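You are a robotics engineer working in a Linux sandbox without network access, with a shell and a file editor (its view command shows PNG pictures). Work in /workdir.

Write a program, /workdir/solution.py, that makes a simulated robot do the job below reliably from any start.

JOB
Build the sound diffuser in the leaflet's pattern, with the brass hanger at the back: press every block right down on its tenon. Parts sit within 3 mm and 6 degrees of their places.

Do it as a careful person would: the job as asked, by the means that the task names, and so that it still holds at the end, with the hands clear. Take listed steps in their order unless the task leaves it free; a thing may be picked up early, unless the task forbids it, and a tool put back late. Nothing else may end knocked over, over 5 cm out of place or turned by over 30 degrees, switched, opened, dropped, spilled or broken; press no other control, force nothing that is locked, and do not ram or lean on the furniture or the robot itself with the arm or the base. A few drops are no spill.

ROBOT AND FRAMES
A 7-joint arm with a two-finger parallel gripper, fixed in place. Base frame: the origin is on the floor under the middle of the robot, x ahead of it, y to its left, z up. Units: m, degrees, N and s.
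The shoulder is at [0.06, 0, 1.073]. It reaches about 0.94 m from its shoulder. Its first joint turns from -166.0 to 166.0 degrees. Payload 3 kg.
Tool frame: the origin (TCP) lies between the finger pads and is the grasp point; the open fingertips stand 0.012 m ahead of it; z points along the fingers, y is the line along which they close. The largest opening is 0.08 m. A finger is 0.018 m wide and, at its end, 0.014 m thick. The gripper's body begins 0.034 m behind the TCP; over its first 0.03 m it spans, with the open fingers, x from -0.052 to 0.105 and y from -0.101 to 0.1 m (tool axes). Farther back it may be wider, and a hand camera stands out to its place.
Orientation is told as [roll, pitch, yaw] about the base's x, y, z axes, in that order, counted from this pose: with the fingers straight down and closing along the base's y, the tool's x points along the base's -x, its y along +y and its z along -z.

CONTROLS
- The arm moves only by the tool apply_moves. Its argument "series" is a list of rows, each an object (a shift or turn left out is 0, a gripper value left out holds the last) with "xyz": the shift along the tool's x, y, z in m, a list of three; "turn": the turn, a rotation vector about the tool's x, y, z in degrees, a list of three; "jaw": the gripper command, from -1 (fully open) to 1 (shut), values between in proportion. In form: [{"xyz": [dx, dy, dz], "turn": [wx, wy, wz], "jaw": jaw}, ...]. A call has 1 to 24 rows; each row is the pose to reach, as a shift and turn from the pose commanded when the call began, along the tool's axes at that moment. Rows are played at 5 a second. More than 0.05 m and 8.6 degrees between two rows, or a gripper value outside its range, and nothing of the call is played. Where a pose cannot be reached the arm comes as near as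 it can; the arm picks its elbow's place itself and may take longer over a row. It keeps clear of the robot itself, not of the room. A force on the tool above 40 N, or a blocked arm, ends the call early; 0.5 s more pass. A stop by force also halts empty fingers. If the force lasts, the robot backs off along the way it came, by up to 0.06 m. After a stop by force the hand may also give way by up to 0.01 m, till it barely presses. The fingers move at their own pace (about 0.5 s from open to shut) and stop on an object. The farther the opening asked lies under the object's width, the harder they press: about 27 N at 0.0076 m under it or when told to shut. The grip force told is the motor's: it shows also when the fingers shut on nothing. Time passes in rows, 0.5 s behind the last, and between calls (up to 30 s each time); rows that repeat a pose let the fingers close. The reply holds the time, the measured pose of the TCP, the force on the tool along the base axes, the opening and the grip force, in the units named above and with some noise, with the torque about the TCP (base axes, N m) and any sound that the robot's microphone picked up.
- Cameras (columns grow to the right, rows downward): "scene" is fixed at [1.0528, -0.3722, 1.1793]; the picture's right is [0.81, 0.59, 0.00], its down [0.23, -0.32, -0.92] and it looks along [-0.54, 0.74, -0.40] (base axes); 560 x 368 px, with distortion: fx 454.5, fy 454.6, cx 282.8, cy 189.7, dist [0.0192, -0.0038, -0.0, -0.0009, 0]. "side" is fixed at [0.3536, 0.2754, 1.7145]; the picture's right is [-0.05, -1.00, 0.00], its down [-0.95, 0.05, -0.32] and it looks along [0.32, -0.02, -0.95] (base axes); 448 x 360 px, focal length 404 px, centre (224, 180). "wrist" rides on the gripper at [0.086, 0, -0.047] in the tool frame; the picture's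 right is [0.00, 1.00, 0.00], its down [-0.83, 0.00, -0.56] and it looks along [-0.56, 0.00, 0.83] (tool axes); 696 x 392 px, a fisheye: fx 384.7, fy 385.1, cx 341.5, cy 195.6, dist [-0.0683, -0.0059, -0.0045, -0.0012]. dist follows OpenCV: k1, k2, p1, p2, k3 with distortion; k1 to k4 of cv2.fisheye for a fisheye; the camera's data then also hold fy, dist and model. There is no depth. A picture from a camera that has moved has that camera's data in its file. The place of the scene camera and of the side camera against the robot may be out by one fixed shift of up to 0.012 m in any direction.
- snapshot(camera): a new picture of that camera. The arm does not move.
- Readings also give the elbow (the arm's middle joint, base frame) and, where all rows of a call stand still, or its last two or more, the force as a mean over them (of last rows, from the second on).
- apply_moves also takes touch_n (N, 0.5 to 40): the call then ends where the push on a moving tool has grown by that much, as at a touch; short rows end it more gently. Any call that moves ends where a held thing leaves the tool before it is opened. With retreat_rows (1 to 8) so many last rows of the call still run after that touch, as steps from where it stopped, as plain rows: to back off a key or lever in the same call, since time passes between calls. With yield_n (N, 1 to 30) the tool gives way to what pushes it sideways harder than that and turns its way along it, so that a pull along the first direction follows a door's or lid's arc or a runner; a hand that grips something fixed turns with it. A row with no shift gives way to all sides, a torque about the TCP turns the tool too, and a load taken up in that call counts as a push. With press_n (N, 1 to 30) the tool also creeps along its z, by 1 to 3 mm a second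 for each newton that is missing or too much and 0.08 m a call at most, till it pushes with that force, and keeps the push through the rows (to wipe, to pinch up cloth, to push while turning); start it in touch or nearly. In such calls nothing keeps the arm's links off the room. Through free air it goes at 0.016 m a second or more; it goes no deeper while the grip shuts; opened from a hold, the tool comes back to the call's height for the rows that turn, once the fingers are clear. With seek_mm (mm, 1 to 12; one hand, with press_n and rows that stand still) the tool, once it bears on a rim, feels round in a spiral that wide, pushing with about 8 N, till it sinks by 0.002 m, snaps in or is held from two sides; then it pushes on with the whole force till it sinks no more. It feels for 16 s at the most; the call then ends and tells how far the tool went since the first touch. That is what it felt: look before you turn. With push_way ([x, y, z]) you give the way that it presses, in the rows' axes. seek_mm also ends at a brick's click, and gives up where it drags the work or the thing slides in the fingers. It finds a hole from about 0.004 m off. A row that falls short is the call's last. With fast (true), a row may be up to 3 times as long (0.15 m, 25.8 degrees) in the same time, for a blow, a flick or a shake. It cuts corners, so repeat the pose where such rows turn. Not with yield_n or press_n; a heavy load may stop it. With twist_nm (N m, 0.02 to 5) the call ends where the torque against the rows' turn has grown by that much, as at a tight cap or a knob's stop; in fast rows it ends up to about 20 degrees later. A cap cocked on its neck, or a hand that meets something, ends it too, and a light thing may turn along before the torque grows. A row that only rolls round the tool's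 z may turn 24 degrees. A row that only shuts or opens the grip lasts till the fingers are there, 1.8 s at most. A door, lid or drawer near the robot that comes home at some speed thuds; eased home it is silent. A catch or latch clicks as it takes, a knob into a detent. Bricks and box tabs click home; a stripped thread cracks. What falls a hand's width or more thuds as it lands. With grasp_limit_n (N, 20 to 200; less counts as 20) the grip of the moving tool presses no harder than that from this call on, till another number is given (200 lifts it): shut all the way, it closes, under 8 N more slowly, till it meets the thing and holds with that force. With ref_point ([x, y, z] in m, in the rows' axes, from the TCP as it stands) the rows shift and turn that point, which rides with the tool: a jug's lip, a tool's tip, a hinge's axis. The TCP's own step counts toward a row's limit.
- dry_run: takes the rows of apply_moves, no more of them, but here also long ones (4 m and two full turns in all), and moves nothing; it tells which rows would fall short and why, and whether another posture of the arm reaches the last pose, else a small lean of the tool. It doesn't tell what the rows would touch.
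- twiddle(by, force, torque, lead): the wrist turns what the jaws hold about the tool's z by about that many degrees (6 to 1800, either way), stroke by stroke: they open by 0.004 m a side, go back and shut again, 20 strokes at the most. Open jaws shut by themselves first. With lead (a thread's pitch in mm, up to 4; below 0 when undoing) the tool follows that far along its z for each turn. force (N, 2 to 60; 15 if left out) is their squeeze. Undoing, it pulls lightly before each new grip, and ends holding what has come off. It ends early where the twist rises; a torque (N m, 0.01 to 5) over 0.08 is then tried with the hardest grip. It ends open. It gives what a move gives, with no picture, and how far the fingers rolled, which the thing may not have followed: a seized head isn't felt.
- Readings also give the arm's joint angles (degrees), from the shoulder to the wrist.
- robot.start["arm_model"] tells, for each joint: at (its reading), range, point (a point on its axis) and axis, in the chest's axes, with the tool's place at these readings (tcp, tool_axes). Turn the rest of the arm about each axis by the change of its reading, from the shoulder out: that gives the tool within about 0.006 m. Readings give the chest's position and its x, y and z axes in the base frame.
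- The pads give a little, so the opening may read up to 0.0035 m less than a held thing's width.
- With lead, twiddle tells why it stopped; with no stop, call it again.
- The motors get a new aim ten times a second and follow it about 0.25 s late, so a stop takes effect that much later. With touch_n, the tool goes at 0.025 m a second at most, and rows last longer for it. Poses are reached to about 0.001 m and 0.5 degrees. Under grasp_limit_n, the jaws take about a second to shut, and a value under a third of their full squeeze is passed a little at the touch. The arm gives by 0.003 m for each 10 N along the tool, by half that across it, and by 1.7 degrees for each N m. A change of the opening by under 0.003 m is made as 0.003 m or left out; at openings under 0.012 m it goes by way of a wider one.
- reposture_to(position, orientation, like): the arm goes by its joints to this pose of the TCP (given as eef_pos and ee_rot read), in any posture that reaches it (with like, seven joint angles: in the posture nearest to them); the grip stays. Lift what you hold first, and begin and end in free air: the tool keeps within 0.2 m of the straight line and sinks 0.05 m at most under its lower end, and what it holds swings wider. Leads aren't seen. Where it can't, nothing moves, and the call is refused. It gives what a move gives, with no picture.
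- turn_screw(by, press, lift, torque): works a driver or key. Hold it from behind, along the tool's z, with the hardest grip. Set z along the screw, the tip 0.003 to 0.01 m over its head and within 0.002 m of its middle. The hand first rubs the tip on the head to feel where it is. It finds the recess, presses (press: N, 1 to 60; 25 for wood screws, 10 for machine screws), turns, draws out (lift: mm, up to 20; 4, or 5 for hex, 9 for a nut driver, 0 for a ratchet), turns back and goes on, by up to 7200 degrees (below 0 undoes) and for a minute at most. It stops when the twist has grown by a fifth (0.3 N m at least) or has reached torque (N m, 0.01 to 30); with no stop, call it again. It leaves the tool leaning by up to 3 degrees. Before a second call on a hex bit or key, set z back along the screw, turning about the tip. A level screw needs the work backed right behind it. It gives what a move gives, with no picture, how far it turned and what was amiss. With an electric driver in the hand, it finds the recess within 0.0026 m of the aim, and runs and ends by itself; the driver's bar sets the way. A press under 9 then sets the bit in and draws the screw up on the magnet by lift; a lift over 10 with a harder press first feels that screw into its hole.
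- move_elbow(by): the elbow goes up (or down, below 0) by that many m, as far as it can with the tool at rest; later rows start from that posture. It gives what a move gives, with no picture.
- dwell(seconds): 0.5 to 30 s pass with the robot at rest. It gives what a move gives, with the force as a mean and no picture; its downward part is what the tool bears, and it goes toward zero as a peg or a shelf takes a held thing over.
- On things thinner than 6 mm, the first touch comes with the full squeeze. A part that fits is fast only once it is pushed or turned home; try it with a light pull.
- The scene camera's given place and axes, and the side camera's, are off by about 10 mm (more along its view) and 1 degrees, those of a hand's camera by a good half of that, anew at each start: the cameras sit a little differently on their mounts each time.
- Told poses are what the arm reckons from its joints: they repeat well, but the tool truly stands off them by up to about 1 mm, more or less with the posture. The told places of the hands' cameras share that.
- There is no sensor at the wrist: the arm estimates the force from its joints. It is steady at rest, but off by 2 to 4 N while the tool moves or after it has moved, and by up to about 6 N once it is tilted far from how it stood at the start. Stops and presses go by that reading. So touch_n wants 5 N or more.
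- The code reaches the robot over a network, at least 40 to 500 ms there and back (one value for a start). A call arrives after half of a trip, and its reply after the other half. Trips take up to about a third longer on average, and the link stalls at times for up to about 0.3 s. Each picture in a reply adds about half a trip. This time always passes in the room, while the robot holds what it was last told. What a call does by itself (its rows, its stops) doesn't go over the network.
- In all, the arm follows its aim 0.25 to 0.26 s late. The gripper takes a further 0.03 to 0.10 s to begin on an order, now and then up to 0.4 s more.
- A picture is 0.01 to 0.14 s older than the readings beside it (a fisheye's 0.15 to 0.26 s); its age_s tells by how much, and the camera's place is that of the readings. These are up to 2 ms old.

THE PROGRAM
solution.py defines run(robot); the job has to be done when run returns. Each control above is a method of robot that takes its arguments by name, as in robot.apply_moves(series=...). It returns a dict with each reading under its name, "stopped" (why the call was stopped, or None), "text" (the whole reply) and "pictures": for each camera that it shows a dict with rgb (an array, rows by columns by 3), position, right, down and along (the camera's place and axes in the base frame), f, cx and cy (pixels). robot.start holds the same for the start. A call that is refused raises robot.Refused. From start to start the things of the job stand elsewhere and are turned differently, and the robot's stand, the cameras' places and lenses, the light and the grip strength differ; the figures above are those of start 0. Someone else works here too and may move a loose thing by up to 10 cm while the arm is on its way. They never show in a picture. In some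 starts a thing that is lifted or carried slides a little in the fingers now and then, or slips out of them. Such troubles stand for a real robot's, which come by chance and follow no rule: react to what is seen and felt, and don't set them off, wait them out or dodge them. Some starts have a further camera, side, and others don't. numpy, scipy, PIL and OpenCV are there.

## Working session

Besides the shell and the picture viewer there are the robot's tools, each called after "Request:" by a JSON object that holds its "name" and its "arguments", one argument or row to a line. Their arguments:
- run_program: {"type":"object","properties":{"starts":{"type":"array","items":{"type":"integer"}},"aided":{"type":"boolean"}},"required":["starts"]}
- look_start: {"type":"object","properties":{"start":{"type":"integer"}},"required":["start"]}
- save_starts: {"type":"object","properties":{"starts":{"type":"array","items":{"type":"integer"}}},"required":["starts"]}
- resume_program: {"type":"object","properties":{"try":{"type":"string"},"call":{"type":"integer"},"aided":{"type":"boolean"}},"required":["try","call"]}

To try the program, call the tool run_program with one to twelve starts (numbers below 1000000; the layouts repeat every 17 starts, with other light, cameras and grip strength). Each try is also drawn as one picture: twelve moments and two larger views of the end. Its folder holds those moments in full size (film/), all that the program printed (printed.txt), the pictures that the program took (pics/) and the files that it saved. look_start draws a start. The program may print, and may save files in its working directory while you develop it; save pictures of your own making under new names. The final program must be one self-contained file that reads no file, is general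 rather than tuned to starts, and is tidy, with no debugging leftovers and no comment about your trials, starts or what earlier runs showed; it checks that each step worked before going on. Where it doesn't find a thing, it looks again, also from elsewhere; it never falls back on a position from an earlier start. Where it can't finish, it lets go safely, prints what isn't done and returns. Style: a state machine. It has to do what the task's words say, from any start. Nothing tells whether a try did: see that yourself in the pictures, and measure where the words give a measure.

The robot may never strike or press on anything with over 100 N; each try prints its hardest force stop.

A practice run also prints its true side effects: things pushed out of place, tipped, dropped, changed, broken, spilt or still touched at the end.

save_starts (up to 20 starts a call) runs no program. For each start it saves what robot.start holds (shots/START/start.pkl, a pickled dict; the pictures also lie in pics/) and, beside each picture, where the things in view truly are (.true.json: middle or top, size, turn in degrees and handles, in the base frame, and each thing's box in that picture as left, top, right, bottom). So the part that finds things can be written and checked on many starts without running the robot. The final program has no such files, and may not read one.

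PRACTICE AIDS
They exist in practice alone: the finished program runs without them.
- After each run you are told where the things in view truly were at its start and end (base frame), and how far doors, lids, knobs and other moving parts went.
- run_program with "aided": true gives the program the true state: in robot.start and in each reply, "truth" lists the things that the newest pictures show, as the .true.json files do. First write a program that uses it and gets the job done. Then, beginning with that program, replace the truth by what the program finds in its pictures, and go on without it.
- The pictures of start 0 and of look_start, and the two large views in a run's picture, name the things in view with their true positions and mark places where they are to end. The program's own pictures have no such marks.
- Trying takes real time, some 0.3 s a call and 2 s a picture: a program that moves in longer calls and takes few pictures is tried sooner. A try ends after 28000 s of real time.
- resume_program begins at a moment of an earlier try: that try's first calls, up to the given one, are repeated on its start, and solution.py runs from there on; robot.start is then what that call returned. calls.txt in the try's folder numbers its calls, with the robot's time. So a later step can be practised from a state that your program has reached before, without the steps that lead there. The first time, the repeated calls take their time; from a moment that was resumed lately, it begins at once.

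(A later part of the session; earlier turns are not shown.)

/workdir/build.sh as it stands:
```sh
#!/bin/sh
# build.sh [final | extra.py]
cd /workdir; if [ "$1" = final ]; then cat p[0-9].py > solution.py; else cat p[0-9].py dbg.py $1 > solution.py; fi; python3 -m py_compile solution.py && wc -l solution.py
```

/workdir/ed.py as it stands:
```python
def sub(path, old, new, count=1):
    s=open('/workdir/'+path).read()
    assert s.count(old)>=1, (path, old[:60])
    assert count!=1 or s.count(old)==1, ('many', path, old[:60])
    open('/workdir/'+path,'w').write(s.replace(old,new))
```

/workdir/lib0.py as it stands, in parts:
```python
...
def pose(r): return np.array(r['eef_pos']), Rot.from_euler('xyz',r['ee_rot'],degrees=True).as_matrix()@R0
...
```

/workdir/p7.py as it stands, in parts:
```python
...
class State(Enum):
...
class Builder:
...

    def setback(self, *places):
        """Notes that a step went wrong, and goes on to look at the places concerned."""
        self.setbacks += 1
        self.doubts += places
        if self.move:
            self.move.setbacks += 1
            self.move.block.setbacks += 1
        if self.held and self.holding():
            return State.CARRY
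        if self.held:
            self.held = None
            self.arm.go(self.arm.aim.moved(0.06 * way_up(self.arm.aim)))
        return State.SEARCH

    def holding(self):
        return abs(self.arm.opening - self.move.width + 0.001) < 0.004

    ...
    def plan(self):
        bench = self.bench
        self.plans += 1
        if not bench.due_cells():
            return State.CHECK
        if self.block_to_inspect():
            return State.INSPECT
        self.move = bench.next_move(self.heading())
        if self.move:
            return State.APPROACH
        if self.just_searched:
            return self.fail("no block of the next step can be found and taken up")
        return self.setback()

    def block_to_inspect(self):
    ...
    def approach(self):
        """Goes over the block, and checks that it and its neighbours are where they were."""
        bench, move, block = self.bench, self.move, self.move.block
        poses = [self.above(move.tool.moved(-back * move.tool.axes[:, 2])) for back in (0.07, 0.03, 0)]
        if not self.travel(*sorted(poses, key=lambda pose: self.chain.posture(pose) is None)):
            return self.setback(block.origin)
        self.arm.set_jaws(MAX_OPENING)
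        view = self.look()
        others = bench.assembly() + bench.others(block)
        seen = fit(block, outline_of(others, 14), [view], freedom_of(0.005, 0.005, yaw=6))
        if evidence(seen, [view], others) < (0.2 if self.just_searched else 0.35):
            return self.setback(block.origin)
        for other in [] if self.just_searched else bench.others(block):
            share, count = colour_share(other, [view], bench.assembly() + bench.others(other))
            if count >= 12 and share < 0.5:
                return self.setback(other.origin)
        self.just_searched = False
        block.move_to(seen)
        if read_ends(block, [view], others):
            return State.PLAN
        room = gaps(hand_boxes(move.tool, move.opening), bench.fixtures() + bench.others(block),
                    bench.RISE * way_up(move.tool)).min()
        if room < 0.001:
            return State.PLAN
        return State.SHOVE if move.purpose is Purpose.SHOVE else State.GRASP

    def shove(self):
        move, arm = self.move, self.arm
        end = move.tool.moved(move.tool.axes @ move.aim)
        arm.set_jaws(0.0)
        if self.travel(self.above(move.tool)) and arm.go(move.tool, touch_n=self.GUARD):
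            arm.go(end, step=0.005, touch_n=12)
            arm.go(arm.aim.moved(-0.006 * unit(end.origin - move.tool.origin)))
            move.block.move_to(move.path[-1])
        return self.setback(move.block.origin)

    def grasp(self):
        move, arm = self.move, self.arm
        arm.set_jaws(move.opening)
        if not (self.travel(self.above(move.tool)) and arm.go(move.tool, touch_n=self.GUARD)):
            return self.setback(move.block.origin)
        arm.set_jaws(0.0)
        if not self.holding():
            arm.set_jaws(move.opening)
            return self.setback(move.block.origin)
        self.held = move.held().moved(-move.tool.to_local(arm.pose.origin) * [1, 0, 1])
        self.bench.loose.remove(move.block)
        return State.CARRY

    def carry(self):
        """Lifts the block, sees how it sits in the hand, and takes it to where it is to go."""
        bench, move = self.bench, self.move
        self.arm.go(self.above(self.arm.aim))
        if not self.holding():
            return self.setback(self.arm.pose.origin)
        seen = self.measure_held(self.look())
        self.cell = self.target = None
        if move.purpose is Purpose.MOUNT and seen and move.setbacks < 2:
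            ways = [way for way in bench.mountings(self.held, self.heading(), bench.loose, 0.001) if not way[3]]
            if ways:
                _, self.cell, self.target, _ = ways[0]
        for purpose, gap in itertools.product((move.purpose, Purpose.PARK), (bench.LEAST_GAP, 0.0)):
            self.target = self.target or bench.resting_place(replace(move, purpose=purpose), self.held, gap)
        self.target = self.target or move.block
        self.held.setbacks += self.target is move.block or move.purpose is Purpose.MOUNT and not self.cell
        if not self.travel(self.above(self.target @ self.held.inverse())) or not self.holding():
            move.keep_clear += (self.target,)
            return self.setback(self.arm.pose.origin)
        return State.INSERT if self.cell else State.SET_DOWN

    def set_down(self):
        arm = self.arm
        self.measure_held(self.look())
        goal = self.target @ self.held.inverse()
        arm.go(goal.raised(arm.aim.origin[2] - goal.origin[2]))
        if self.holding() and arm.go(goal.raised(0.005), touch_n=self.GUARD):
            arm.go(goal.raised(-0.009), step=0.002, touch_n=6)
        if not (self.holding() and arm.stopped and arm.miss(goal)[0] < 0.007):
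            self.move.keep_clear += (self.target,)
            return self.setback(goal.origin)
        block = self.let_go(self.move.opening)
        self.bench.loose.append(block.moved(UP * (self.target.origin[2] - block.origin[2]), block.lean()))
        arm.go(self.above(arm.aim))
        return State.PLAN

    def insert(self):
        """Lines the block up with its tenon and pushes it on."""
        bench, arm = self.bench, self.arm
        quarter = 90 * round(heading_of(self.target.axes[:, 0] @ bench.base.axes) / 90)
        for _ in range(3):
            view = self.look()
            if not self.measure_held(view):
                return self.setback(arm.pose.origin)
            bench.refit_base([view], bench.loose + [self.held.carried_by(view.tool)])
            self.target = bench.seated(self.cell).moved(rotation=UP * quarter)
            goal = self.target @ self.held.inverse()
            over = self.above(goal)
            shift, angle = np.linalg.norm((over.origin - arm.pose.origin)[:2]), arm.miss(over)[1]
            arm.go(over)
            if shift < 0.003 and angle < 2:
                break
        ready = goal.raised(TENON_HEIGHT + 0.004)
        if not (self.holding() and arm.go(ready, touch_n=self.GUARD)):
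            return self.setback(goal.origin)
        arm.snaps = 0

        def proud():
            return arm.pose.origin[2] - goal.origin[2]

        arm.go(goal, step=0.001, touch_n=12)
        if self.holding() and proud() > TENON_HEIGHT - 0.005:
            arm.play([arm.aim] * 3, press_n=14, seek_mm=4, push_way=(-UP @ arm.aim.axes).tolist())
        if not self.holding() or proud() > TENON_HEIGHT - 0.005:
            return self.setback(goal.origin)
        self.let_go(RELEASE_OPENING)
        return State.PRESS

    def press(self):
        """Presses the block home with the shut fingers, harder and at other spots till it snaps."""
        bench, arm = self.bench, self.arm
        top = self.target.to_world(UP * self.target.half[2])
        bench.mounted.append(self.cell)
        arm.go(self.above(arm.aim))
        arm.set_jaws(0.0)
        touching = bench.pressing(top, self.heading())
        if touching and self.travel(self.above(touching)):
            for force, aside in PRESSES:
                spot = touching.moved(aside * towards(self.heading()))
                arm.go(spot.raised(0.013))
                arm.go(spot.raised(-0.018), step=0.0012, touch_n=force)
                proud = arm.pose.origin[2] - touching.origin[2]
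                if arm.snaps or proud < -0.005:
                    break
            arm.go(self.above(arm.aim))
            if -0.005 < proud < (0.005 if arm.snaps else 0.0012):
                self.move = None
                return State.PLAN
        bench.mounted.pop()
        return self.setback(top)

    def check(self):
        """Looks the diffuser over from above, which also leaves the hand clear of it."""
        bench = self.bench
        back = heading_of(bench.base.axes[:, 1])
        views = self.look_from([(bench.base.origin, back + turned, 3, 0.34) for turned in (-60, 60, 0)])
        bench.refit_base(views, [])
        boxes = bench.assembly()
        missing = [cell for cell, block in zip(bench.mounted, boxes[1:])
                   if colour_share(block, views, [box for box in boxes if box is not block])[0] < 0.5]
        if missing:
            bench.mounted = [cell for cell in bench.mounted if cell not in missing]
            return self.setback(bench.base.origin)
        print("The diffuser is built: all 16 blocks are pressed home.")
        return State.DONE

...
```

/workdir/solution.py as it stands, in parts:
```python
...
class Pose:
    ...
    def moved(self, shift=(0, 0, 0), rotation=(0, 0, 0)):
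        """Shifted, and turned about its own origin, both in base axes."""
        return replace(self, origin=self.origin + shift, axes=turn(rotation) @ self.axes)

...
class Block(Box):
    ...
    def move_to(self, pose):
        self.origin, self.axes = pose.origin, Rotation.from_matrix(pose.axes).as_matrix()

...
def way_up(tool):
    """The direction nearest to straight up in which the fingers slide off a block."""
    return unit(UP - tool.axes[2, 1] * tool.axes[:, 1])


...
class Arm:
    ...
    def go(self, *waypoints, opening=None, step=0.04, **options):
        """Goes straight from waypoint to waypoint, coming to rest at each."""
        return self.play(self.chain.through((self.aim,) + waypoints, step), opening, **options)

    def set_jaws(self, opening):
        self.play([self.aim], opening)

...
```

Request:
{"name": "run_program", "arguments": {
  "starts": [5100,5101,5102,5103,5104,5105,5106,5107,5108,5109,5110,5111]
}}

```text
start 5100: the program ran to its end; ended at 1122 s after 526 calls; force stops 0; side effects: none; picture: runs/023_start5100/film.png
truly, at the start (base frame, m): orange block middle [0.538, 0.558, 0.8], turned -49.0 degrees; teal block middle [0.827, 0.156, 0.775], turned -44.0 degrees; cream block middle [0.48, 0.39, 0.788], turned -48.0 degrees; black block middle [0.771, 0.211, 0.763], turned -43.0 degrees; black block middle [0.825, 0.045, 0.763], turned -47.0 degrees; cream block middle [0.425, 0.445, 0.788], turned -42.0 degrees; orange block middle [0.426, 0.556, 0.8], turned -46.0 degrees; teal block middle [0.828, 0.268, 0.775], turned -41.0 degrees; cream block middle [0.537, 0.446, 0.788], turned -45.0 degrees; black block middle [0.882, 0.101, 0.763], turned -49.0 degrees; teal block middle [0.37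, 0.5, 0.775], turned -44.0 degrees; orange block middle [0.77, 0.1, 0.8], turned -48.0 degrees; teal block middle [0.593, 0.503, 0.775], turned -43.0 degrees; orange block middle [0.715, 0.155, 0.8], turned -47.0 degrees; black block middle [0.883, 0.213, 0.763], turned -42.0 degrees; cream block middle [0.482, 0.501, 0.788], turned -46.0 degrees
truly, at the end (base frame, m): orange block middle [0.588, 0.295, 0.819], turned -45.0 degrees; teal block middle [0.689, 0.397, 0.794], turned -45.0 degrees; cream block middle [0.588, 0.363, 0.806], turned -135.0 degrees; black block middle [0.757, 0.329, 0.781], turned -45.0 degrees; black block middle [0.621, 0.397, 0.781], turned -45.0 degrees; cream block middle [0.655, 0.228, 0.806], turned -135.0 degrees; orange block middle [0.689, 0.329, 0.819], turned -45.0 degrees; teal block middle [0.554, 0.329, 0.794], turned -135.0 degrees; cream block middle [0.723, 0.363, 0.806], turned -45.0 degrees; black block middle [0.622, 0.262, 0.781], turned 45.0 degrees; teal block middle [0.655, 0.295, 0.794], turned -45.0 degrees; orange block middle [0.655, 0.431, 0.819], turned -45.0 degrees; teal block middle [0.723, 0.296, 0.794], turned -45.0 degrees; orange block middle [0.689, 0.262, 0.819], turned -45.0 degrees; black block middle [0.621, 0.329, 0.781], turned 45.0 degrees; cream block middle [0.655, 0.363, 0.806], turned -45.0 degrees
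The diffuser is built: all 16 blocks are pressed home.

start 5101: the program ran to its end; ended at 1386 s after 723 calls; force stops 1, the hardest at 40 N; side effects: none; picture: runs/023_start5101/film.png
truly, at the start (base frame, m): orange block middle [0.494, 0.591, 0.77], turned 115.0 degrees; teal block middle [0.791, 0.192, 0.775], turned -44.0 degrees; cream block middle [0.445, 0.425, 0.788], turned -48.0 degrees; black block middle [0.736, 0.247, 0.763], turned -43.0 degrees; black block middle [0.764, 0.06, 0.763], turned 22.0 degrees; cream block middle [0.39, 0.48, 0.788], turned -42.0 degrees; orange block middle [0.391, 0.592, 0.8], turned -46.0 degrees; teal block middle [0.793, 0.303, 0.775], turned -41.0 degrees; cream block middle [0.501, 0.482, 0.788], turned -45.0 degrees; black block middle [0.846, 0.136, 0.763], turned -49.0 degrees; teal block middle [0.319, 0.51, 0.77], turned -129.0 degrees; orange block middle [0.735, 0.135, 0.8], turned -48.0 degrees; teal block middle [0.558, 0.538, 0.775], turned -43.0 degrees; orange block middle [0.68, 0.19, 0.8], turned -47.0 degrees; black block middle [0.848, 0.248, 0.763], turned -42.0 degrees; cream block middle [0.446, 0.523, 0.77], turned 94.0 degrees
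truly, at the end (base frame, m): orange block middle [0.653, 0.365, 0.819], turned -45.0 degrees; teal block middle [0.653, 0.433, 0.794], turned -135.0 degrees; cream block middle [0.687, 0.399, 0.806], turned -45.0 degrees; black block middle [0.586, 0.433, 0.781], turned -45.0 degrees; black block middle [0.586, 0.365, 0.781], turned -46.0 degrees; cream block middle [0.619, 0.263, 0.806], turned -45.0 degrees; orange block middle [0.653, 0.297, 0.819], turned -45.0 degrees; teal block middle [0.518, 0.365, 0.794], turned -45.0 degrees; cream block middle [0.552, 0.399, 0.806], turned 135.0 degrees; black block middle [0.586, 0.297, 0.781], turned -135.0 degrees; teal block middle [0.687, 0.331, 0.794], turned -135.0 degrees; orange block middle [0.619, 0.467, 0.819], turned -45.0 degrees; teal block middle [0.619, 0.331, 0.794], turned -45.0 degrees; orange block middle [0.552, 0.331, 0.819], turned -45.0 degrees; black block middle [0.721, 0.365, 0.781], turned -45.0 degrees; cream block middle [0.619, 0.399, 0.806], turned -135.0 degrees
The diffuser is built: all 16 blocks are pressed home.

start 5102: the program ran to its end; ended at 1376 s after 704 calls; force stops 0; side effects: none; picture: runs/023_start5102/film.png
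truly, at the start (base frame, m): orange block middle [0.479, 0.585, 0.77], turned -33.0 degrees; teal block middle [0.756, 0.156, 0.775], turned -44.0 degrees; cream block middle [0.409, 0.39, 0.788], turned -48.0 degrees; black block middle [0.684, 0.213, 0.763], turned -60.0 degrees; black block middle [0.754, 0.045, 0.763], turned -47.0 degrees; cream block middle [0.354, 0.445, 0.788], turned -42.0 degrees; orange block middle [0.36, 0.572, 0.77], turned 25.0 degrees; teal block middle [0.757, 0.268, 0.775], turned -41.0 degrees; cream block middle [0.466, 0.446, 0.788], turned -45.0 degrees; black block middle [0.82, 0.109, 0.763], turned -87.0 degrees; teal block middle [0.282, 0.474, 0.77], turned 68.0 degrees; orange block middle [0.699, 0.1, 0.8], turned -48.0 degrees; teal block middle [0.513, 0.493, 0.77], turned -148.0 degrees; orange block middle [0.644, 0.155, 0.8], turned -47.0 degrees; black block middle [0.812, 0.213, 0.763], turned -42.0 degrees; cream block middle [0.41, 0.482, 0.77], turned 54.0 degrees
truly, at the end (base frame, m): orange block middle [0.618, 0.33, 0.819], turned -134.0 degrees; teal block middle [0.618, 0.398, 0.794], turned -45.0 degrees; cream block middle [0.652, 0.364, 0.806], turned -44.0 degrees; black block middle [0.686, 0.33, 0.781], turned -45.0 degrees; black block middle [0.55, 0.397, 0.781], turned -45.0 degrees; cream block middle [0.584, 0.228, 0.806], turned -45.0 degrees; orange block middle [0.618, 0.262, 0.819], turned -135.0 degrees; teal block middle [0.482, 0.329, 0.794], turned -45.0 degrees; cream block middle [0.516, 0.363, 0.806], turned -45.0 degrees; black block middle [0.55, 0.262, 0.781], turned -135.0 degrees; teal block middle [0.652, 0.296, 0.794], turned 135.0 degrees; orange block middle [0.583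, 0.432, 0.819], turned -45.0 degrees; teal block middle [0.584, 0.296, 0.794], turned -45.0 degrees; orange block middle [0.516, 0.295, 0.819], turned -45.0 degrees; black block middle [0.55, 0.33, 0.781], turned -45.0 degrees; cream block middle [0.584, 0.364, 0.806], turned 45.0 degrees
The diffuser is built: all 16 blocks are pressed home.

start 5103: the program ran to its end; ended at 1208 s after 593 calls; force stops 1, the hardest at 40 N; side effects: none; picture: runs/023_start5103/film.png
truly, at the start (base frame, m): orange block middle [0.538, 0.487, 0.8], turned -49.0 degrees; teal block middle [0.827, 0.086, 0.775], turned -44.0 degrees; cream block middle [0.48, 0.319, 0.788], turned -48.0 degrees; black block middle [0.771, 0.141, 0.763], turned -43.0 degrees; black block middle [0.815, -0.032, 0.763], turned 87.0 degrees; cream block middle [0.425, 0.374, 0.788], turned -42.0 degrees; orange block middle [0.416, 0.493, 0.77], turned 137.0 degrees; teal block middle [0.828, 0.197, 0.775], turned -41.0 degrees; cream block middle [0.537, 0.375, 0.788], turned -45.0 degrees; black block middle [0.89, 0.046, 0.763], turned -53.0 degrees; teal block middle [0.35, 0.398, 0.77], turned -36.0 degrees; orange block middle [0.77, 0.029, 0.8], turned -48.0 degrees; teal block middle [0.593, 0.432, 0.775], turned -43.0 degrees; orange block middle [0.715, 0.084, 0.8], turned -47.0 degrees; black block middle [0.883, 0.142, 0.763], turned -42.0 degrees; cream block middle [0.482, 0.431, 0.788], turned -46.0 degrees
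truly, at the end (base frame, m): orange block middle [0.587, 0.224, 0.819], turned -45.0 degrees; teal block middle [0.553, 0.258, 0.794], turned 135.0 degrees; cream block middle [0.655, 0.156, 0.806], turned -45.0 degrees; black block middle [0.621, 0.326, 0.781], turned -45.0 degrees; black block middle [0.621, 0.258, 0.781], turned 43.0 degrees; cream block middle [0.587, 0.292, 0.806], turned -45.0 degrees; orange block middle [0.689, 0.258, 0.819], turned -135.0 degrees; teal block middle [0.689, 0.326, 0.794], turned -46.0 degrees; cream block middle [0.723, 0.292, 0.806], turned -45.0 degrees; black block middle [0.621, 0.19, 0.781], turned 45.0 degrees; teal block middle [0.655, 0.224, 0.794], turned -45.0 degrees; orange block middle [0.655, 0.359, 0.819], turned -135.0 degrees; teal block middle [0.723, 0.224, 0.794], turned -45.0 degrees; orange block middle [0.689, 0.19, 0.819], turned -45.0 degrees; black block middle [0.757, 0.258, 0.781], turned 134.0 degrees; cream block middle [0.655, 0.292, 0.806], turned -135.0 degrees
The diffuser is built: all 16 blocks are pressed home.

start 5104: the program ran to its end; ended at 1132 s after 575 calls; force stops 0; side effects: none; picture: runs/023_start5104/film.png
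truly, at the start (base frame, m): orange block middle [0.361, 0.523, 0.8], turned -49.0 degrees; teal block middle [0.65, 0.121, 0.775], turned -44.0 degrees; cream block middle [0.303, 0.354, 0.788], turned -48.0 degrees; black block middle [0.612, 0.182, 0.763], turned 142.0 degrees; black block middle [0.648, 0.009, 0.763], turned -47.0 degrees; cream block middle [0.248, 0.409, 0.788], turned -42.0 degrees; orange block middle [0.25, 0.521, 0.8], turned -46.0 degrees; teal block middle [0.651, 0.233, 0.775], turned -41.0 degrees; cream block middle [0.36, 0.411, 0.788], turned -45.0 degrees; black block middle [0.705, 0.066, 0.763], turned -49.0 degrees; teal block middle [0.182, 0.443, 0.77], turned -69.0 degrees; orange block middle [0.593, 0.064, 0.8], turned -48.0 degrees; teal block middle [0.462, 0.485, 0.77], turned 99.0 degrees; orange block middle [0.538, 0.119, 0.8], turned -47.0 degrees; black block middle [0.706, 0.177, 0.763], turned -42.0 degrees; cream block middle [0.296, 0.455, 0.77], turned 129.0 degrees
truly, at the end (base frame, m): orange block middle [0.478, 0.396, 0.819], turned -45.0 degrees; teal block middle [0.512, 0.362, 0.794], turned -45.0 degrees; cream block middle [0.41, 0.329, 0.806], turned -45.0 degrees; black block middle [0.444, 0.227, 0.781], turned 135.0 degrees; black block middle [0.444, 0.363, 0.781], turned -45.0 degrees; cream block middle [0.478, 0.193, 0.806], turned -45.0 degrees; orange block middle [0.41, 0.261, 0.819], turned -45.0 degrees; teal block middle [0.376, 0.295, 0.794], turned -45.0 degrees; cream block middle [0.546, 0.329, 0.806], turned -135.0 degrees; black block middle [0.58, 0.295, 0.781], turned -45.0 degrees; teal block middle [0.546, 0.261, 0.794], turned 45.0 degrees; orange block middle [0.512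, 0.295, 0.819], turned -45.0 degrees; teal block middle [0.478, 0.261, 0.794], turned 45.0 degrees; orange block middle [0.512, 0.227, 0.819], turned -45.0 degrees; black block middle [0.444, 0.295, 0.781], turned -46.0 degrees; cream block middle [0.478, 0.329, 0.806], turned -45.0 degrees
The diffuser is built: all 16 blocks are pressed home.

start 5105: the program ran to its end; ended at 1127 s after 568 calls; force stops 0; side effects: none; picture: runs/023_start5105/film.png
truly, at the start (base frame, m): orange block middle [0.503, 0.593, 0.8], turned -49.0 degrees; teal block middle [0.779, 0.201, 0.77], turned -41.0 degrees; cream block middle [0.445, 0.425, 0.788], turned -48.0 degrees; black block middle [0.733, 0.268, 0.763], turned -75.0 degrees; black block middle [0.79, 0.08, 0.763], turned -47.0 degrees; cream block middle [0.39, 0.48, 0.788], turned -42.0 degrees; orange block middle [0.391, 0.592, 0.8], turned -46.0 degrees; teal block middle [0.822, 0.35, 0.77], turned 55.0 degrees; cream block middle [0.501, 0.482, 0.788], turned -45.0 degrees; black block middle [0.846, 0.136, 0.763], turned -49.0 degrees; teal block middle [0.334, 0.535, 0.775], turned -44.0 degrees; orange block middle [0.735, 0.135, 0.8], turned -48.0 degrees; teal block middle [0.583, 0.549, 0.77], turned -155.0 degrees; orange block middle [0.68, 0.19, 0.8], turned -47.0 degrees; black block middle [0.848, 0.231, 0.763], turned 34.0 degrees; cream block middle [0.446, 0.537, 0.788], turned -46.0 degrees
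truly, at the end (base frame, m): orange block middle [0.653, 0.296, 0.819], turned -45.0 degrees; teal block middle [0.518, 0.364, 0.794], turned 45.0 degrees; cream block middle [0.552, 0.398, 0.806], turned -135.0 degrees; black block middle [0.586, 0.296, 0.781], turned -45.0 degrees; black block middle [0.721, 0.363, 0.781], turned -135.0 degrees; cream block middle [0.62, 0.262, 0.806], turned -45.0 degrees; orange block middle [0.62, 0.465, 0.819], turned -45.0 degrees; teal block middle [0.687, 0.33, 0.794], turned -135.0 degrees; cream block middle [0.62, 0.397, 0.806], turned 45.0 degrees; black block middle [0.586, 0.431, 0.781], turned -45.0 degrees; teal block middle [0.654, 0.431, 0.794], turned -45.0 degrees; orange block middle [0.552, 0.33, 0.819], turned -135.0 degrees; teal block middle [0.62, 0.33, 0.794], turned -135.0 degrees; orange block middle [0.654, 0.364, 0.819], turned -45.0 degrees; black block middle [0.586, 0.364, 0.781], turned 45.0 degrees; cream block middle [0.688, 0.397, 0.806], turned -45.0 degrees
The diffuser is built: all 16 blocks are pressed home.

start 5106: the program ran to its end; ended at 994 s after 525 calls; force stops 2, the hardest at 40 N; side effects: none; picture: runs/023_start5106/film.png
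truly, at the start (base frame, m): orange block middle [0.467, 0.487, 0.8], turned -49.0 degrees; teal block middle [0.756, 0.086, 0.775], turned -44.0 degrees; cream block middle [0.409, 0.319, 0.788], turned -48.0 degrees; black block middle [0.701, 0.141, 0.763], turned -43.0 degrees; black block middle [0.754, -0.026, 0.763], turned -47.0 degrees; cream block middle [0.354, 0.374, 0.788], turned -42.0 degrees; orange block middle [0.356, 0.486, 0.8], turned -46.0 degrees; teal block middle [0.756, 0.224, 0.77], turned -1.0 degrees; cream block middle [0.466, 0.375, 0.788], turned -45.0 degrees; black block middle [0.811, 0.03, 0.763], turned -49.0 degrees; teal block middle [0.299, 0.429, 0.775], turned -44.0 degrees; orange block middle [0.699, 0.029, 0.8], turned -48.0 degrees; teal block middle [0.523, 0.432, 0.775], turned -43.0 degrees; orange block middle [0.644, 0.084, 0.8], turned -47.0 degrees; black block middle [0.812, 0.142, 0.763], turned -42.0 degrees; cream block middle [0.402, 0.425, 0.77], turned 30.0 degrees
truly, at the end (base frame, m): orange block middle [0.618, 0.258, 0.819], turned -45.0 degrees; teal block middle [0.482, 0.258, 0.794], turned -45.0 degrees; cream block middle [0.652, 0.292, 0.806], turned -45.0 degrees; black block middle [0.55, 0.19, 0.781], turned -45.0 degrees; black block middle [0.55, 0.326, 0.781], turned -45.0 degrees; cream block middle [0.584, 0.156, 0.806], turned -45.0 degrees; orange block middle [0.584, 0.36, 0.819], turned -45.0 degrees; teal block middle [0.584, 0.224, 0.794], turned -45.0 degrees; cream block middle [0.516, 0.292, 0.806], turned -45.0 degrees; black block middle [0.686, 0.258, 0.781], turned -45.0 degrees; teal block middle [0.652, 0.224, 0.794], turned -135.0 degrees; orange block middle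 [0.618, 0.19, 0.819], turned -45.0 degrees; teal block middle [0.618, 0.326, 0.794], turned -45.0 degrees; orange block middle [0.516, 0.224, 0.819], turned -45.0 degrees; black block middle [0.55, 0.258, 0.781], turned -45.0 degrees; cream block middle [0.584, 0.292, 0.806], turned -45.0 degrees
The diffuser is built: all 16 blocks are pressed home.

start 5107: the program ran to its end; ended at 898 s after 468 calls; force stops 0; side effects: none; picture: runs/023_start5107/film.png
truly, at the start (base frame, m): orange block middle [0.432, 0.523, 0.8], turned -49.0 degrees; teal block middle [0.721, 0.121, 0.775], turned -44.0 degrees; cream block middle [0.374, 0.354, 0.788], turned -48.0 degrees; black block middle [0.665, 0.176, 0.763], turned -43.0 degrees; black block middle [0.719, 0.009, 0.763], turned -47.0 degrees; cream block middle [0.319, 0.409, 0.788], turned -42.0 degrees; orange block middle [0.352, 0.548, 0.77], turned -86.0 degrees; teal block middle [0.774, 0.294, 0.767], turned 45.0 degrees; cream block middle [0.431, 0.411, 0.788], turned -45.0 degrees; black block middle [0.776, 0.066, 0.763], turned -49.0 degrees; teal block middle [0.264, 0.465, 0.775], turned -44.0 degrees; orange block middle [0.664, 0.064, 0.8], turned -48.0 degrees; teal block middle [0.487, 0.467, 0.775], turned -43.0 degrees; orange block middle [0.609, 0.119, 0.8], turned -47.0 degrees; black block middle [0.777, 0.177, 0.763], turned -42.0 degrees; cream block middle [0.376, 0.466, 0.788], turned -46.0 degrees
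truly, at the end (base frame, m): orange block middle [0.549, 0.396, 0.819], turned -45.0 degrees; teal block middle [0.447, 0.294, 0.794], turned -45.0 degrees; cream block middle [0.481, 0.328, 0.806], turned -135.0 degrees; black block middle [0.515, 0.226, 0.781], turned -46.0 degrees; black block middle [0.515, 0.362, 0.781], turned -45.0 degrees; cream block middle [0.548, 0.192, 0.806], turned -45.0 degrees; orange block middle [0.583, 0.294, 0.819], turned 45.0 degrees; teal block middle [0.616, 0.26, 0.794], turned 45.0 degrees; cream block middle [0.549, 0.328, 0.806], turned 45.0 degrees; black block middle [0.65, 0.294, 0.781], turned -46.0 degrees; teal block middle [0.583, 0.362, 0.794], turned -45.0 degrees; orange block middle [0.481, 0.26, 0.819], turned -45.0 degrees; teal block middle [0.549, 0.26, 0.794], turned -45.0 degrees; orange block middle [0.582, 0.226, 0.819], turned -45.0 degrees; black block middle [0.515, 0.294, 0.781], turned -45.0 degrees; cream block middle [0.617, 0.328, 0.806], turned -45.0 degrees
The diffuser is built: all 16 blocks are pressed home.

start 5108: the program ran to its end; ended at 1068 s after 572 calls; force stops 0; side effects: none; picture: runs/023_start5108/film.png
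truly, at the start (base frame, m): orange block middle [0.397, 0.487, 0.8], turned -49.0 degrees; teal block middle [0.685, 0.086, 0.775], turned -44.0 degrees; cream block middle [0.339, 0.319, 0.788], turned -48.0 degrees; black block middle [0.63, 0.141, 0.763], turned -43.0 degrees; black block middle [0.684, -0.026, 0.763], turned -47.0 degrees; cream block middle [0.284, 0.374, 0.788], turned -42.0 degrees; orange block middle [0.293, 0.507, 0.77], turned -82.0 degrees; teal block middle [0.687, 0.197, 0.775], turned -41.0 degrees; cream block middle [0.395, 0.375, 0.788], turned -45.0 degrees; black block middle [0.74, 0.03, 0.763], turned -49.0 degrees; teal block middle [0.203, 0.408, 0.77], turned -10.0 degrees; orange block middle [0.629, 0.029, 0.8], turned -48.0 degrees; teal block middle [0.485, 0.441, 0.77], turned -84.0 degrees; orange block middle [0.573, 0.084, 0.8], turned -47.0 degrees; black block middle [0.747, 0.124, 0.763], turned -147.0 degrees; cream block middle [0.34, 0.431, 0.788], turned -46.0 degrees
truly, at the end (base frame, m): orange block middle [0.514, 0.359, 0.819], turned -45.0 degrees; teal block middle [0.412, 0.257, 0.794], turned -45.0 degrees; cream block middle [0.446, 0.291, 0.806], turned -134.0 degrees; black block middle [0.48, 0.19, 0.781], turned -45.0 degrees; black block middle [0.48, 0.325, 0.781], turned -45.0 degrees; cream block middle [0.514, 0.156, 0.806], turned -45.0 degrees; orange block middle [0.547, 0.258, 0.819], turned 46.0 degrees; teal block middle [0.547, 0.325, 0.794], turned -45.0 degrees; cream block middle [0.581, 0.291, 0.806], turned -45.0 degrees; black block middle [0.615, 0.258, 0.781], turned -45.0 degrees; teal block middle [0.581, 0.224, 0.794], turned -45.0 degrees; orange block middle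 [0.548, 0.19, 0.819], turned -45.0 degrees; teal block middle [0.514, 0.224, 0.794], turned 135.0 degrees; orange block middle [0.446, 0.224, 0.819], turned -45.0 degrees; black block middle [0.48, 0.257, 0.781], turned -135.0 degrees; cream block middle [0.514, 0.291, 0.806], turned -45.0 degrees
The diffuser is built: all 16 blocks are pressed home.

start 5109: the program ran to its end; ended at 1116 s after 571 calls; force stops 0; side effects: none; picture: runs/023_start5109/film.png
truly, at the start (base frame, m): orange block middle [0.479, 0.64, 0.77], turned 30.0 degrees; teal block middle [0.756, 0.227, 0.775], turned -44.0 degrees; cream block middle [0.409, 0.46, 0.788], turned -48.0 degrees; black block middle [0.701, 0.282, 0.763], turned -43.0 degrees; black block middle [0.754, 0.115, 0.763], turned -47.0 degrees; cream block middle [0.354, 0.515, 0.788], turned -42.0 degrees; orange block middle [0.368, 0.653, 0.77], turned -103.0 degrees; teal block middle [0.765, 0.368, 0.77], turned 133.0 degrees; cream block middle [0.484, 0.515, 0.77], turned -100.0 degrees; black block middle [0.824, 0.2, 0.763], turned 118.0 degrees; teal block middle [0.299, 0.571, 0.775], turned -44.0 degrees; orange block middle [0.699, 0.17, 0.8], turned -48.0 degrees; teal block middle [0.549, 0.582, 0.77], turned -14.0 degrees; orange block middle [0.644, 0.226, 0.8], turned -47.0 degrees; black block middle [0.812, 0.284, 0.763], turned -42.0 degrees; cream block middle [0.411, 0.572, 0.788], turned -46.0 degrees
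truly, at the end (base frame, m): orange block middle [0.618, 0.399, 0.819], turned -135.0 degrees; teal block middle [0.482, 0.399, 0.794], turned -45.0 degrees; cream block middle [0.516, 0.433, 0.806], turned -135.0 degrees; black block middle [0.55, 0.331, 0.781], turned -45.0 degrees; black block middle [0.55, 0.467, 0.781], turned -136.0 degrees; cream block middle [0.584, 0.297, 0.806], turned -135.0 degrees; orange block middle [0.618, 0.331, 0.819], turned 135.0 degrees; teal block middle [0.652, 0.365, 0.794], turned -135.0 degrees; cream block middle [0.652, 0.433, 0.806], turned 45.0 degrees; black block middle [0.55, 0.399, 0.781], turned -45.0 degrees; teal block middle [0.618, 0.467, 0.794], turned -135.0 degrees; orange block middle [0.584, 0.501, 0.819], turned -135.0 degrees; teal block middle [0.584, 0.365, 0.794], turned 135.0 degrees; orange block middle [0.516, 0.365, 0.819], turned -135.0 degrees; black block middle [0.686, 0.399, 0.781], turned -45.0 degrees; cream block middle [0.584, 0.433, 0.806], turned -45.0 degrees
The diffuser is built: all 16 blocks are pressed home.

start 5110: the program ran to its end; ended at 1229 s after 612 calls; force stops 0; side effects: none; picture: runs/023_start5110/film.png
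truly, at the start (base frame, m): orange block middle [0.487, 0.53, 0.77], turned 60.0 degrees; teal block middle [0.756, 0.086, 0.775], turned -44.0 degrees; cream block middle [0.409, 0.319, 0.788], turned -48.0 degrees; black block middle [0.697, 0.155, 0.763], turned 81.0 degrees; black block middle [0.754, -0.026, 0.763], turned -47.0 degrees; cream block middle [0.354, 0.374, 0.788], turned -42.0 degrees; orange block middle [0.356, 0.486, 0.8], turned -46.0 degrees; teal block middle [0.757, 0.197, 0.775], turned -41.0 degrees; cream block middle [0.466, 0.375, 0.788], turned -45.0 degrees; black block middle [0.811, 0.03, 0.763], turned -49.0 degrees; teal block middle [0.299, 0.429, 0.775], turned -44.0 degrees; orange block middle [0.699, 0.029, 0.8], turned -48.0 degrees; teal block middle [0.523, 0.432, 0.775], turned -43.0 degrees; orange block middle [0.644, 0.084, 0.8], turned -47.0 degrees; black block middle [0.812, 0.142, 0.763], turned -42.0 degrees; cream block middle [0.426, 0.453, 0.77], turned 134.0 degrees
truly, at the end (base frame, m): orange block middle [0.618, 0.259, 0.819], turned -135.0 degrees; teal block middle [0.482, 0.258, 0.794], turned -44.0 degrees; cream block middle [0.516, 0.292, 0.806], turned -45.0 degrees; black block middle [0.55, 0.191, 0.781], turned 136.0 degrees; black block middle [0.549, 0.327, 0.781], turned -44.0 degrees; cream block middle [0.584, 0.157, 0.806], turned -44.0 degrees; orange block middle [0.583, 0.361, 0.819], turned -44.0 degrees; teal block middle [0.617, 0.327, 0.794], turned -45.0 degrees; cream block middle [0.651, 0.293, 0.806], turned -45.0 degrees; black block middle [0.55, 0.259, 0.781], turned -135.0 degrees; teal block middle [0.584, 0.225, 0.794], turned -45.0 degrees; orange block middle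 [0.516, 0.224, 0.819], turned -45.0 degrees; teal block middle [0.652, 0.225, 0.794], turned -45.0 degrees; orange block middle [0.618, 0.191, 0.819], turned 45.0 degrees; black block middle [0.686, 0.259, 0.781], turned -45.0 degrees; cream block middle [0.583, 0.293, 0.806], turned -135.0 degrees
The diffuser is built: all 16 blocks are pressed home.

start 5111: the program ran to its end; ended at 1214 s after 520 calls; force stops 1, the hardest at 40 N; side effects: none; picture: runs/023_start5111/film.png
truly, at the start (base frame, m): orange block middle [0.432, 0.523, 0.8], turned -49.0 degrees; teal block middle [0.721, 0.121, 0.775], turned -44.0 degrees; cream block middle [0.374, 0.354, 0.788], turned -48.0 degrees; black block middle [0.665, 0.176, 0.763], turned -43.0 degrees; black block middle [0.719, 0.009, 0.763], turned -47.0 degrees; cream block middle [0.319, 0.409, 0.788], turned -42.0 degrees; orange block middle [0.342, 0.547, 0.77], turned 160.0 degrees; teal block middle [0.722, 0.233, 0.775], turned -41.0 degrees; cream block middle [0.431, 0.411, 0.788], turned -45.0 degrees; black block middle [0.776, 0.066, 0.763], turned -49.0 degrees; teal block middle [0.242, 0.453, 0.77], turned 149.0 degrees; orange block middle [0.664, 0.064, 0.8], turned -48.0 degrees; teal block middle [0.561, 0.51, 0.767], turned 31.0 degrees; orange block middle [0.609, 0.119, 0.8], turned -47.0 degrees; black block middle [0.777, 0.177, 0.763], turned -42.0 degrees; cream block middle [0.375, 0.466, 0.788], turned -46.0 degrees
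truly, at the end (base frame, m): orange block middle [0.549, 0.396, 0.819], turned -45.0 degrees; teal block middle [0.448, 0.294, 0.794], turned -45.0 degrees; cream block middle [0.549, 0.192, 0.806], turned -45.0 degrees; black block middle [0.515, 0.226, 0.781], turned -45.0 degrees; black block middle [0.515, 0.362, 0.781], turned -45.0 degrees; cream block middle [0.481, 0.328, 0.806], turned -46.0 degrees; orange block middle [0.583, 0.294, 0.819], turned -45.0 degrees; teal block middle [0.583, 0.362, 0.794], turned -45.0 degrees; cream block middle [0.617, 0.328, 0.806], turned -45.0 degrees; black block middle [0.651, 0.294, 0.781], turned -45.0 degrees; teal block middle [0.617, 0.26, 0.794], turned -45.0 degrees; orange block middle [0.583, 0.226, 0.819], turned -45.0 degrees; teal block middle [0.549, 0.26, 0.794], turned -135.0 degrees; orange block middle [0.481, 0.26, 0.819], turned -45.0 degrees; black block middle [0.515, 0.294, 0.781], turned -46.0 degrees; cream block middle [0.549, 0.328, 0.806], turned -45.0 degrees
The diffuser is built: all 16 blocks are pressed home.
```

View /workdir/runs/023_start5109/film.png

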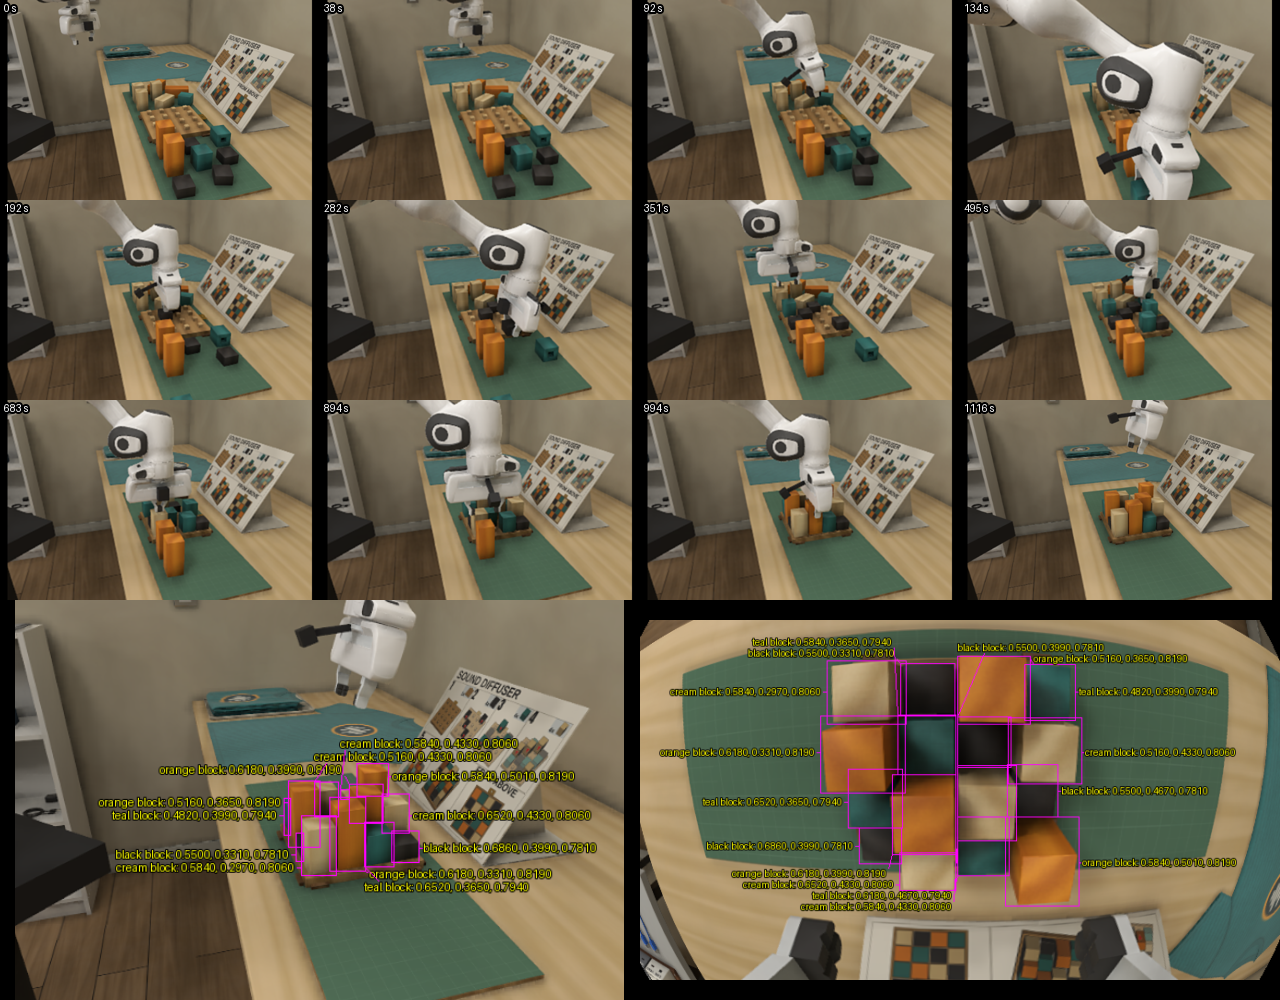

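```bash
cd /workdir; mkdir -p bak4 && cp p[0-9].py solution.py bak4/; ls runs/023_start5101 runs/023_start5101/film; ls runs/023_start5101/pics | head -4; ls runs/023_start5101/pics | wc -l; sed -n '60,75p' runs/023_start5101/calls.txt | cut -c1-260; cat sb.sh; cmp solution.py runs/023_start5101/solution.py && echo same
```

```text
runs/023_start5101:
calls.txt
film
film.png
pics
printed.txt
solution.py

runs/023_start5101/film:
00_0s.png
01_39s.png
02_108s.png
03_154s.png
04_221s.png
05_309s.png
06_482s.png
07_671s.png
08_875s.png
09_1030s.png
10_1206s.png
11_1386s.png
000_scene.json
000_scene.png
000_side.json
000_side.png
266
60 130.3 s apply_moves
61 130.4 s snapshot
62 131.5 s apply_moves
63 133.8 s apply_moves
64 135.6 s apply_moves
65 136.6 s apply_moves
66 138.2 s apply_moves
67 144.2 s apply_moves
68 145.0 s move_elbow
69 146.0 s apply_moves
70 146.1 s snapshot
71 147.1 s apply_moves
72 148.7 s apply_moves
73 149.6 s move_elbow
74 153.0 s apply_moves
75 154.4 s apply_moves
#!/bin/bash
for d in /workdir/runs/$1*; do echo "== ${d##*/} snaps $(grep -c snap $d/log.txt) retries $(grep -c "'touch_n': 3[02]" $d/log.txt) shoves $(grep -c '^SHOVE' $d/log.txt) long searches $(grep '^SEARCH' $d/log.txt | grep -vc 'lacking \[\]')"; grep -B1 "SETBACK" $d/log.txt | grep -v "^--" | sed 's/; the commanded pose.*//; s/F \[[^]]*\]//; s/apply_moves//; s/the held thing left the tool/LEFT/; s/q\[[^]]*\]//' | paste - - | tr -s ' \t' ' ' | cut -c1-170; done
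same
```

```bash
cd /workdir && export OMP_NUM_THREADS=1 && cat > /tmp/e3.py <<'EOF'
import sys; sys.path.insert(0,'/workdir')
from ed import sub
P='p7.py'
sub(P,'''    def setback(self, *places):
        """Notes that a step went wrong, and goes on to look at the places concerned."""
        self.setbacks += 1
''','''    def setback(self, what, *places):
        """Tells that a step went wrong, and goes on to look at the places concerned."""
        lost = self.held and not self.holding()
        print(f"Setback: {'the block slipped out of the fingers' if lost else what}.")
        self.setbacks += 1
''')
sub(P,'''        if self.held and self.holding():
            return State.CARRY
        if self.held:
            self.held = None
            self.arm.go(self.arm.aim.moved(0.06 * way_up(self.arm.aim)))
        return State.SEARCH
''','''        if lost:
            self.held = None
            self.arm.go(self.arm.aim.moved(0.06 * way_up(self.arm.aim)))
        return State.CARRY if self.held else State.SEARCH
''')
sub(P,'''        return self.setback()
''','''        return self.setback("no block of the next step can be taken up")
''')
sub(P,'''is None)):
            return self.setback(block.origin)''','''is None)):
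            return self.setback("the hand didn't get over the block", block.origin)''')
sub(P,'''else 0.35):
            return self.setback(block.origin)''','''else 0.35):
            return self.setback("the block isn't where it was seen", block.origin)''')
sub(P,'return self.setback(other.origin)','''return self.setback("a neighbouring block isn't where it was seen", other.origin)''')
sub(P,'''            move.block.move_to(move.path[-1])
        return self.setback(move.block.origin)''','''            move.block.move_to(move.path[-1])
        return self.setback("a block had to be shoved free", move.block.origin)''')
sub(P,'''touch_n=self.GUARD)):
            return self.setback(move.block.origin)''','''touch_n=self.GUARD)):
            return self.setback("the hand was stopped on its way down to the block", move.block.origin)''')
sub(P,'''            arm.set_jaws(move.opening)
            return self.setback(move.block.origin)''','''            arm.set_jaws(move.opening)
            return self.setback("the fingers didn't shut on the block", move.block.origin)''')
sub(P,'''        if not self.holding():
            return self.setback(self.arm.pose.origin)''','''        if not self.holding():
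            return self.setback("the block wasn't lifted", self.arm.pose.origin)''')
sub(P,'''            move.keep_clear += (self.target,)
            return self.setback(self.arm.pose.origin)''','''            move.keep_clear += (self.target,)
            return self.setback("the block didn't get to its place", self.arm.pose.origin)''')
sub(P,'''            self.move.keep_clear += (self.target,)
            return self.setback(goal.origin)''','''            self.move.keep_clear += (self.target,)
            return self.setback("the block didn't meet the ground where it should", goal.origin)''')
sub(P,'''                return self.setback(arm.pose.origin)''','''                return self.setback("the block couldn't be measured in the hand", arm.pose.origin)''')
sub(P,'''arm.go(ready, touch_n=self.GUARD)):
            return self.setback(goal.origin)''','''arm.go(ready, touch_n=self.GUARD)):
            return self.setback("the block was stopped above its tenon", goal.origin)''')
sub(P,'''TENON_HEIGHT - 0.005:
            return self.setback(goal.origin)''','''TENON_HEIGHT - 0.005:
            return self.setback("the block didn't go onto its tenon", goal.origin)''')
sub(P,'return self.setback(top)','''return self.setback("the block wasn't pressed home", top)''')
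sub(P,'return self.setback(bench.base.origin)','''return self.setback("a mounted block is missing", bench.base.origin)''')
EOF
python /tmp/e3.py && grep -n "setback(" p7.py | cut -c1-135 && grep -n "setback" dbg.py | cut -c1-200; ./build.sh final; awk 'length>120' solution.py | wc -l
cat > /tmp/ends.py <<'EOF'
import glob,sys,cv2,numpy as np
ims=[]
for d in sorted(glob.glob(f'/workdir/runs/{sys.argv[1]}_*')):
    im=cv2.imread(sorted(glob.glob(d+'/pics/*_wrist.png'))[-1])[:, 150:550]
    cv2.putText(im,d[-4:],(5,25),0,.8,(0,255,255),2); ims.append(cv2.resize(im,None,fx=.75,fy=.75,interpolation=cv2.INTER_AREA))
cv2.imwrite(f'/workdir/v/ends{sys.argv[1]}.png',np.vstack([np.hstack(ims[i:i+4]) for i in range(0,12,4)]))
EOF
python /tmp/ends.py 023
```

```text
70:    def setback(self, what, *places):
222:        return self.setback("no block of the next step can be taken up")
248:            return self.setback("the hand didn't get over the block", block.origin)
254:            return self.setback("the block isn't where it was seen", block.origin)
258:                return self.setback("a neighbouring block isn't where it was seen", other.origin)
277:        return self.setback("a block had to be shoved free", move.block.origin)
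283:            return self.setback("the hand was stopped on its way down to the block", move.block.origin)
287:            return self.setback("the fingers didn't shut on the block", move.block.origin)
297:            return self.setback("the block wasn't lifted", self.arm.pose.origin)
310:            return self.setback("the block didn't get to its place", self.arm.pose.origin)
322:            return self.setback("the block didn't meet the ground where it should", goal.origin)
335:                return self.setback("the block couldn't be measured in the hand", arm.pose.origin)
346:            return self.setback("the block was stopped above its tenon", goal.origin)
356:            return self.setback("the block didn't go onto its tenon", goal.origin)
381:        return self.setback("the block wasn't pressed home", top)
394:            return self.setback("a mounted block is missing", bench.base.origin)
73:_spy(Builder, 'setback', lambda r, s, *a: r and 'SETBACK %d at line %s' % (s.setbacks, traceback.extract_stack()[-3].name + str(traceback.extract_stack()[-3].lineno)))
83:    print('mounted', b.bench and len(b.bench.mounted), 'setbacks', b.setbacks, 'plans', b.plans, 'calls', rec.n, 'real %.0f' % (time.time() - t))
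1982 solution.py
0
```

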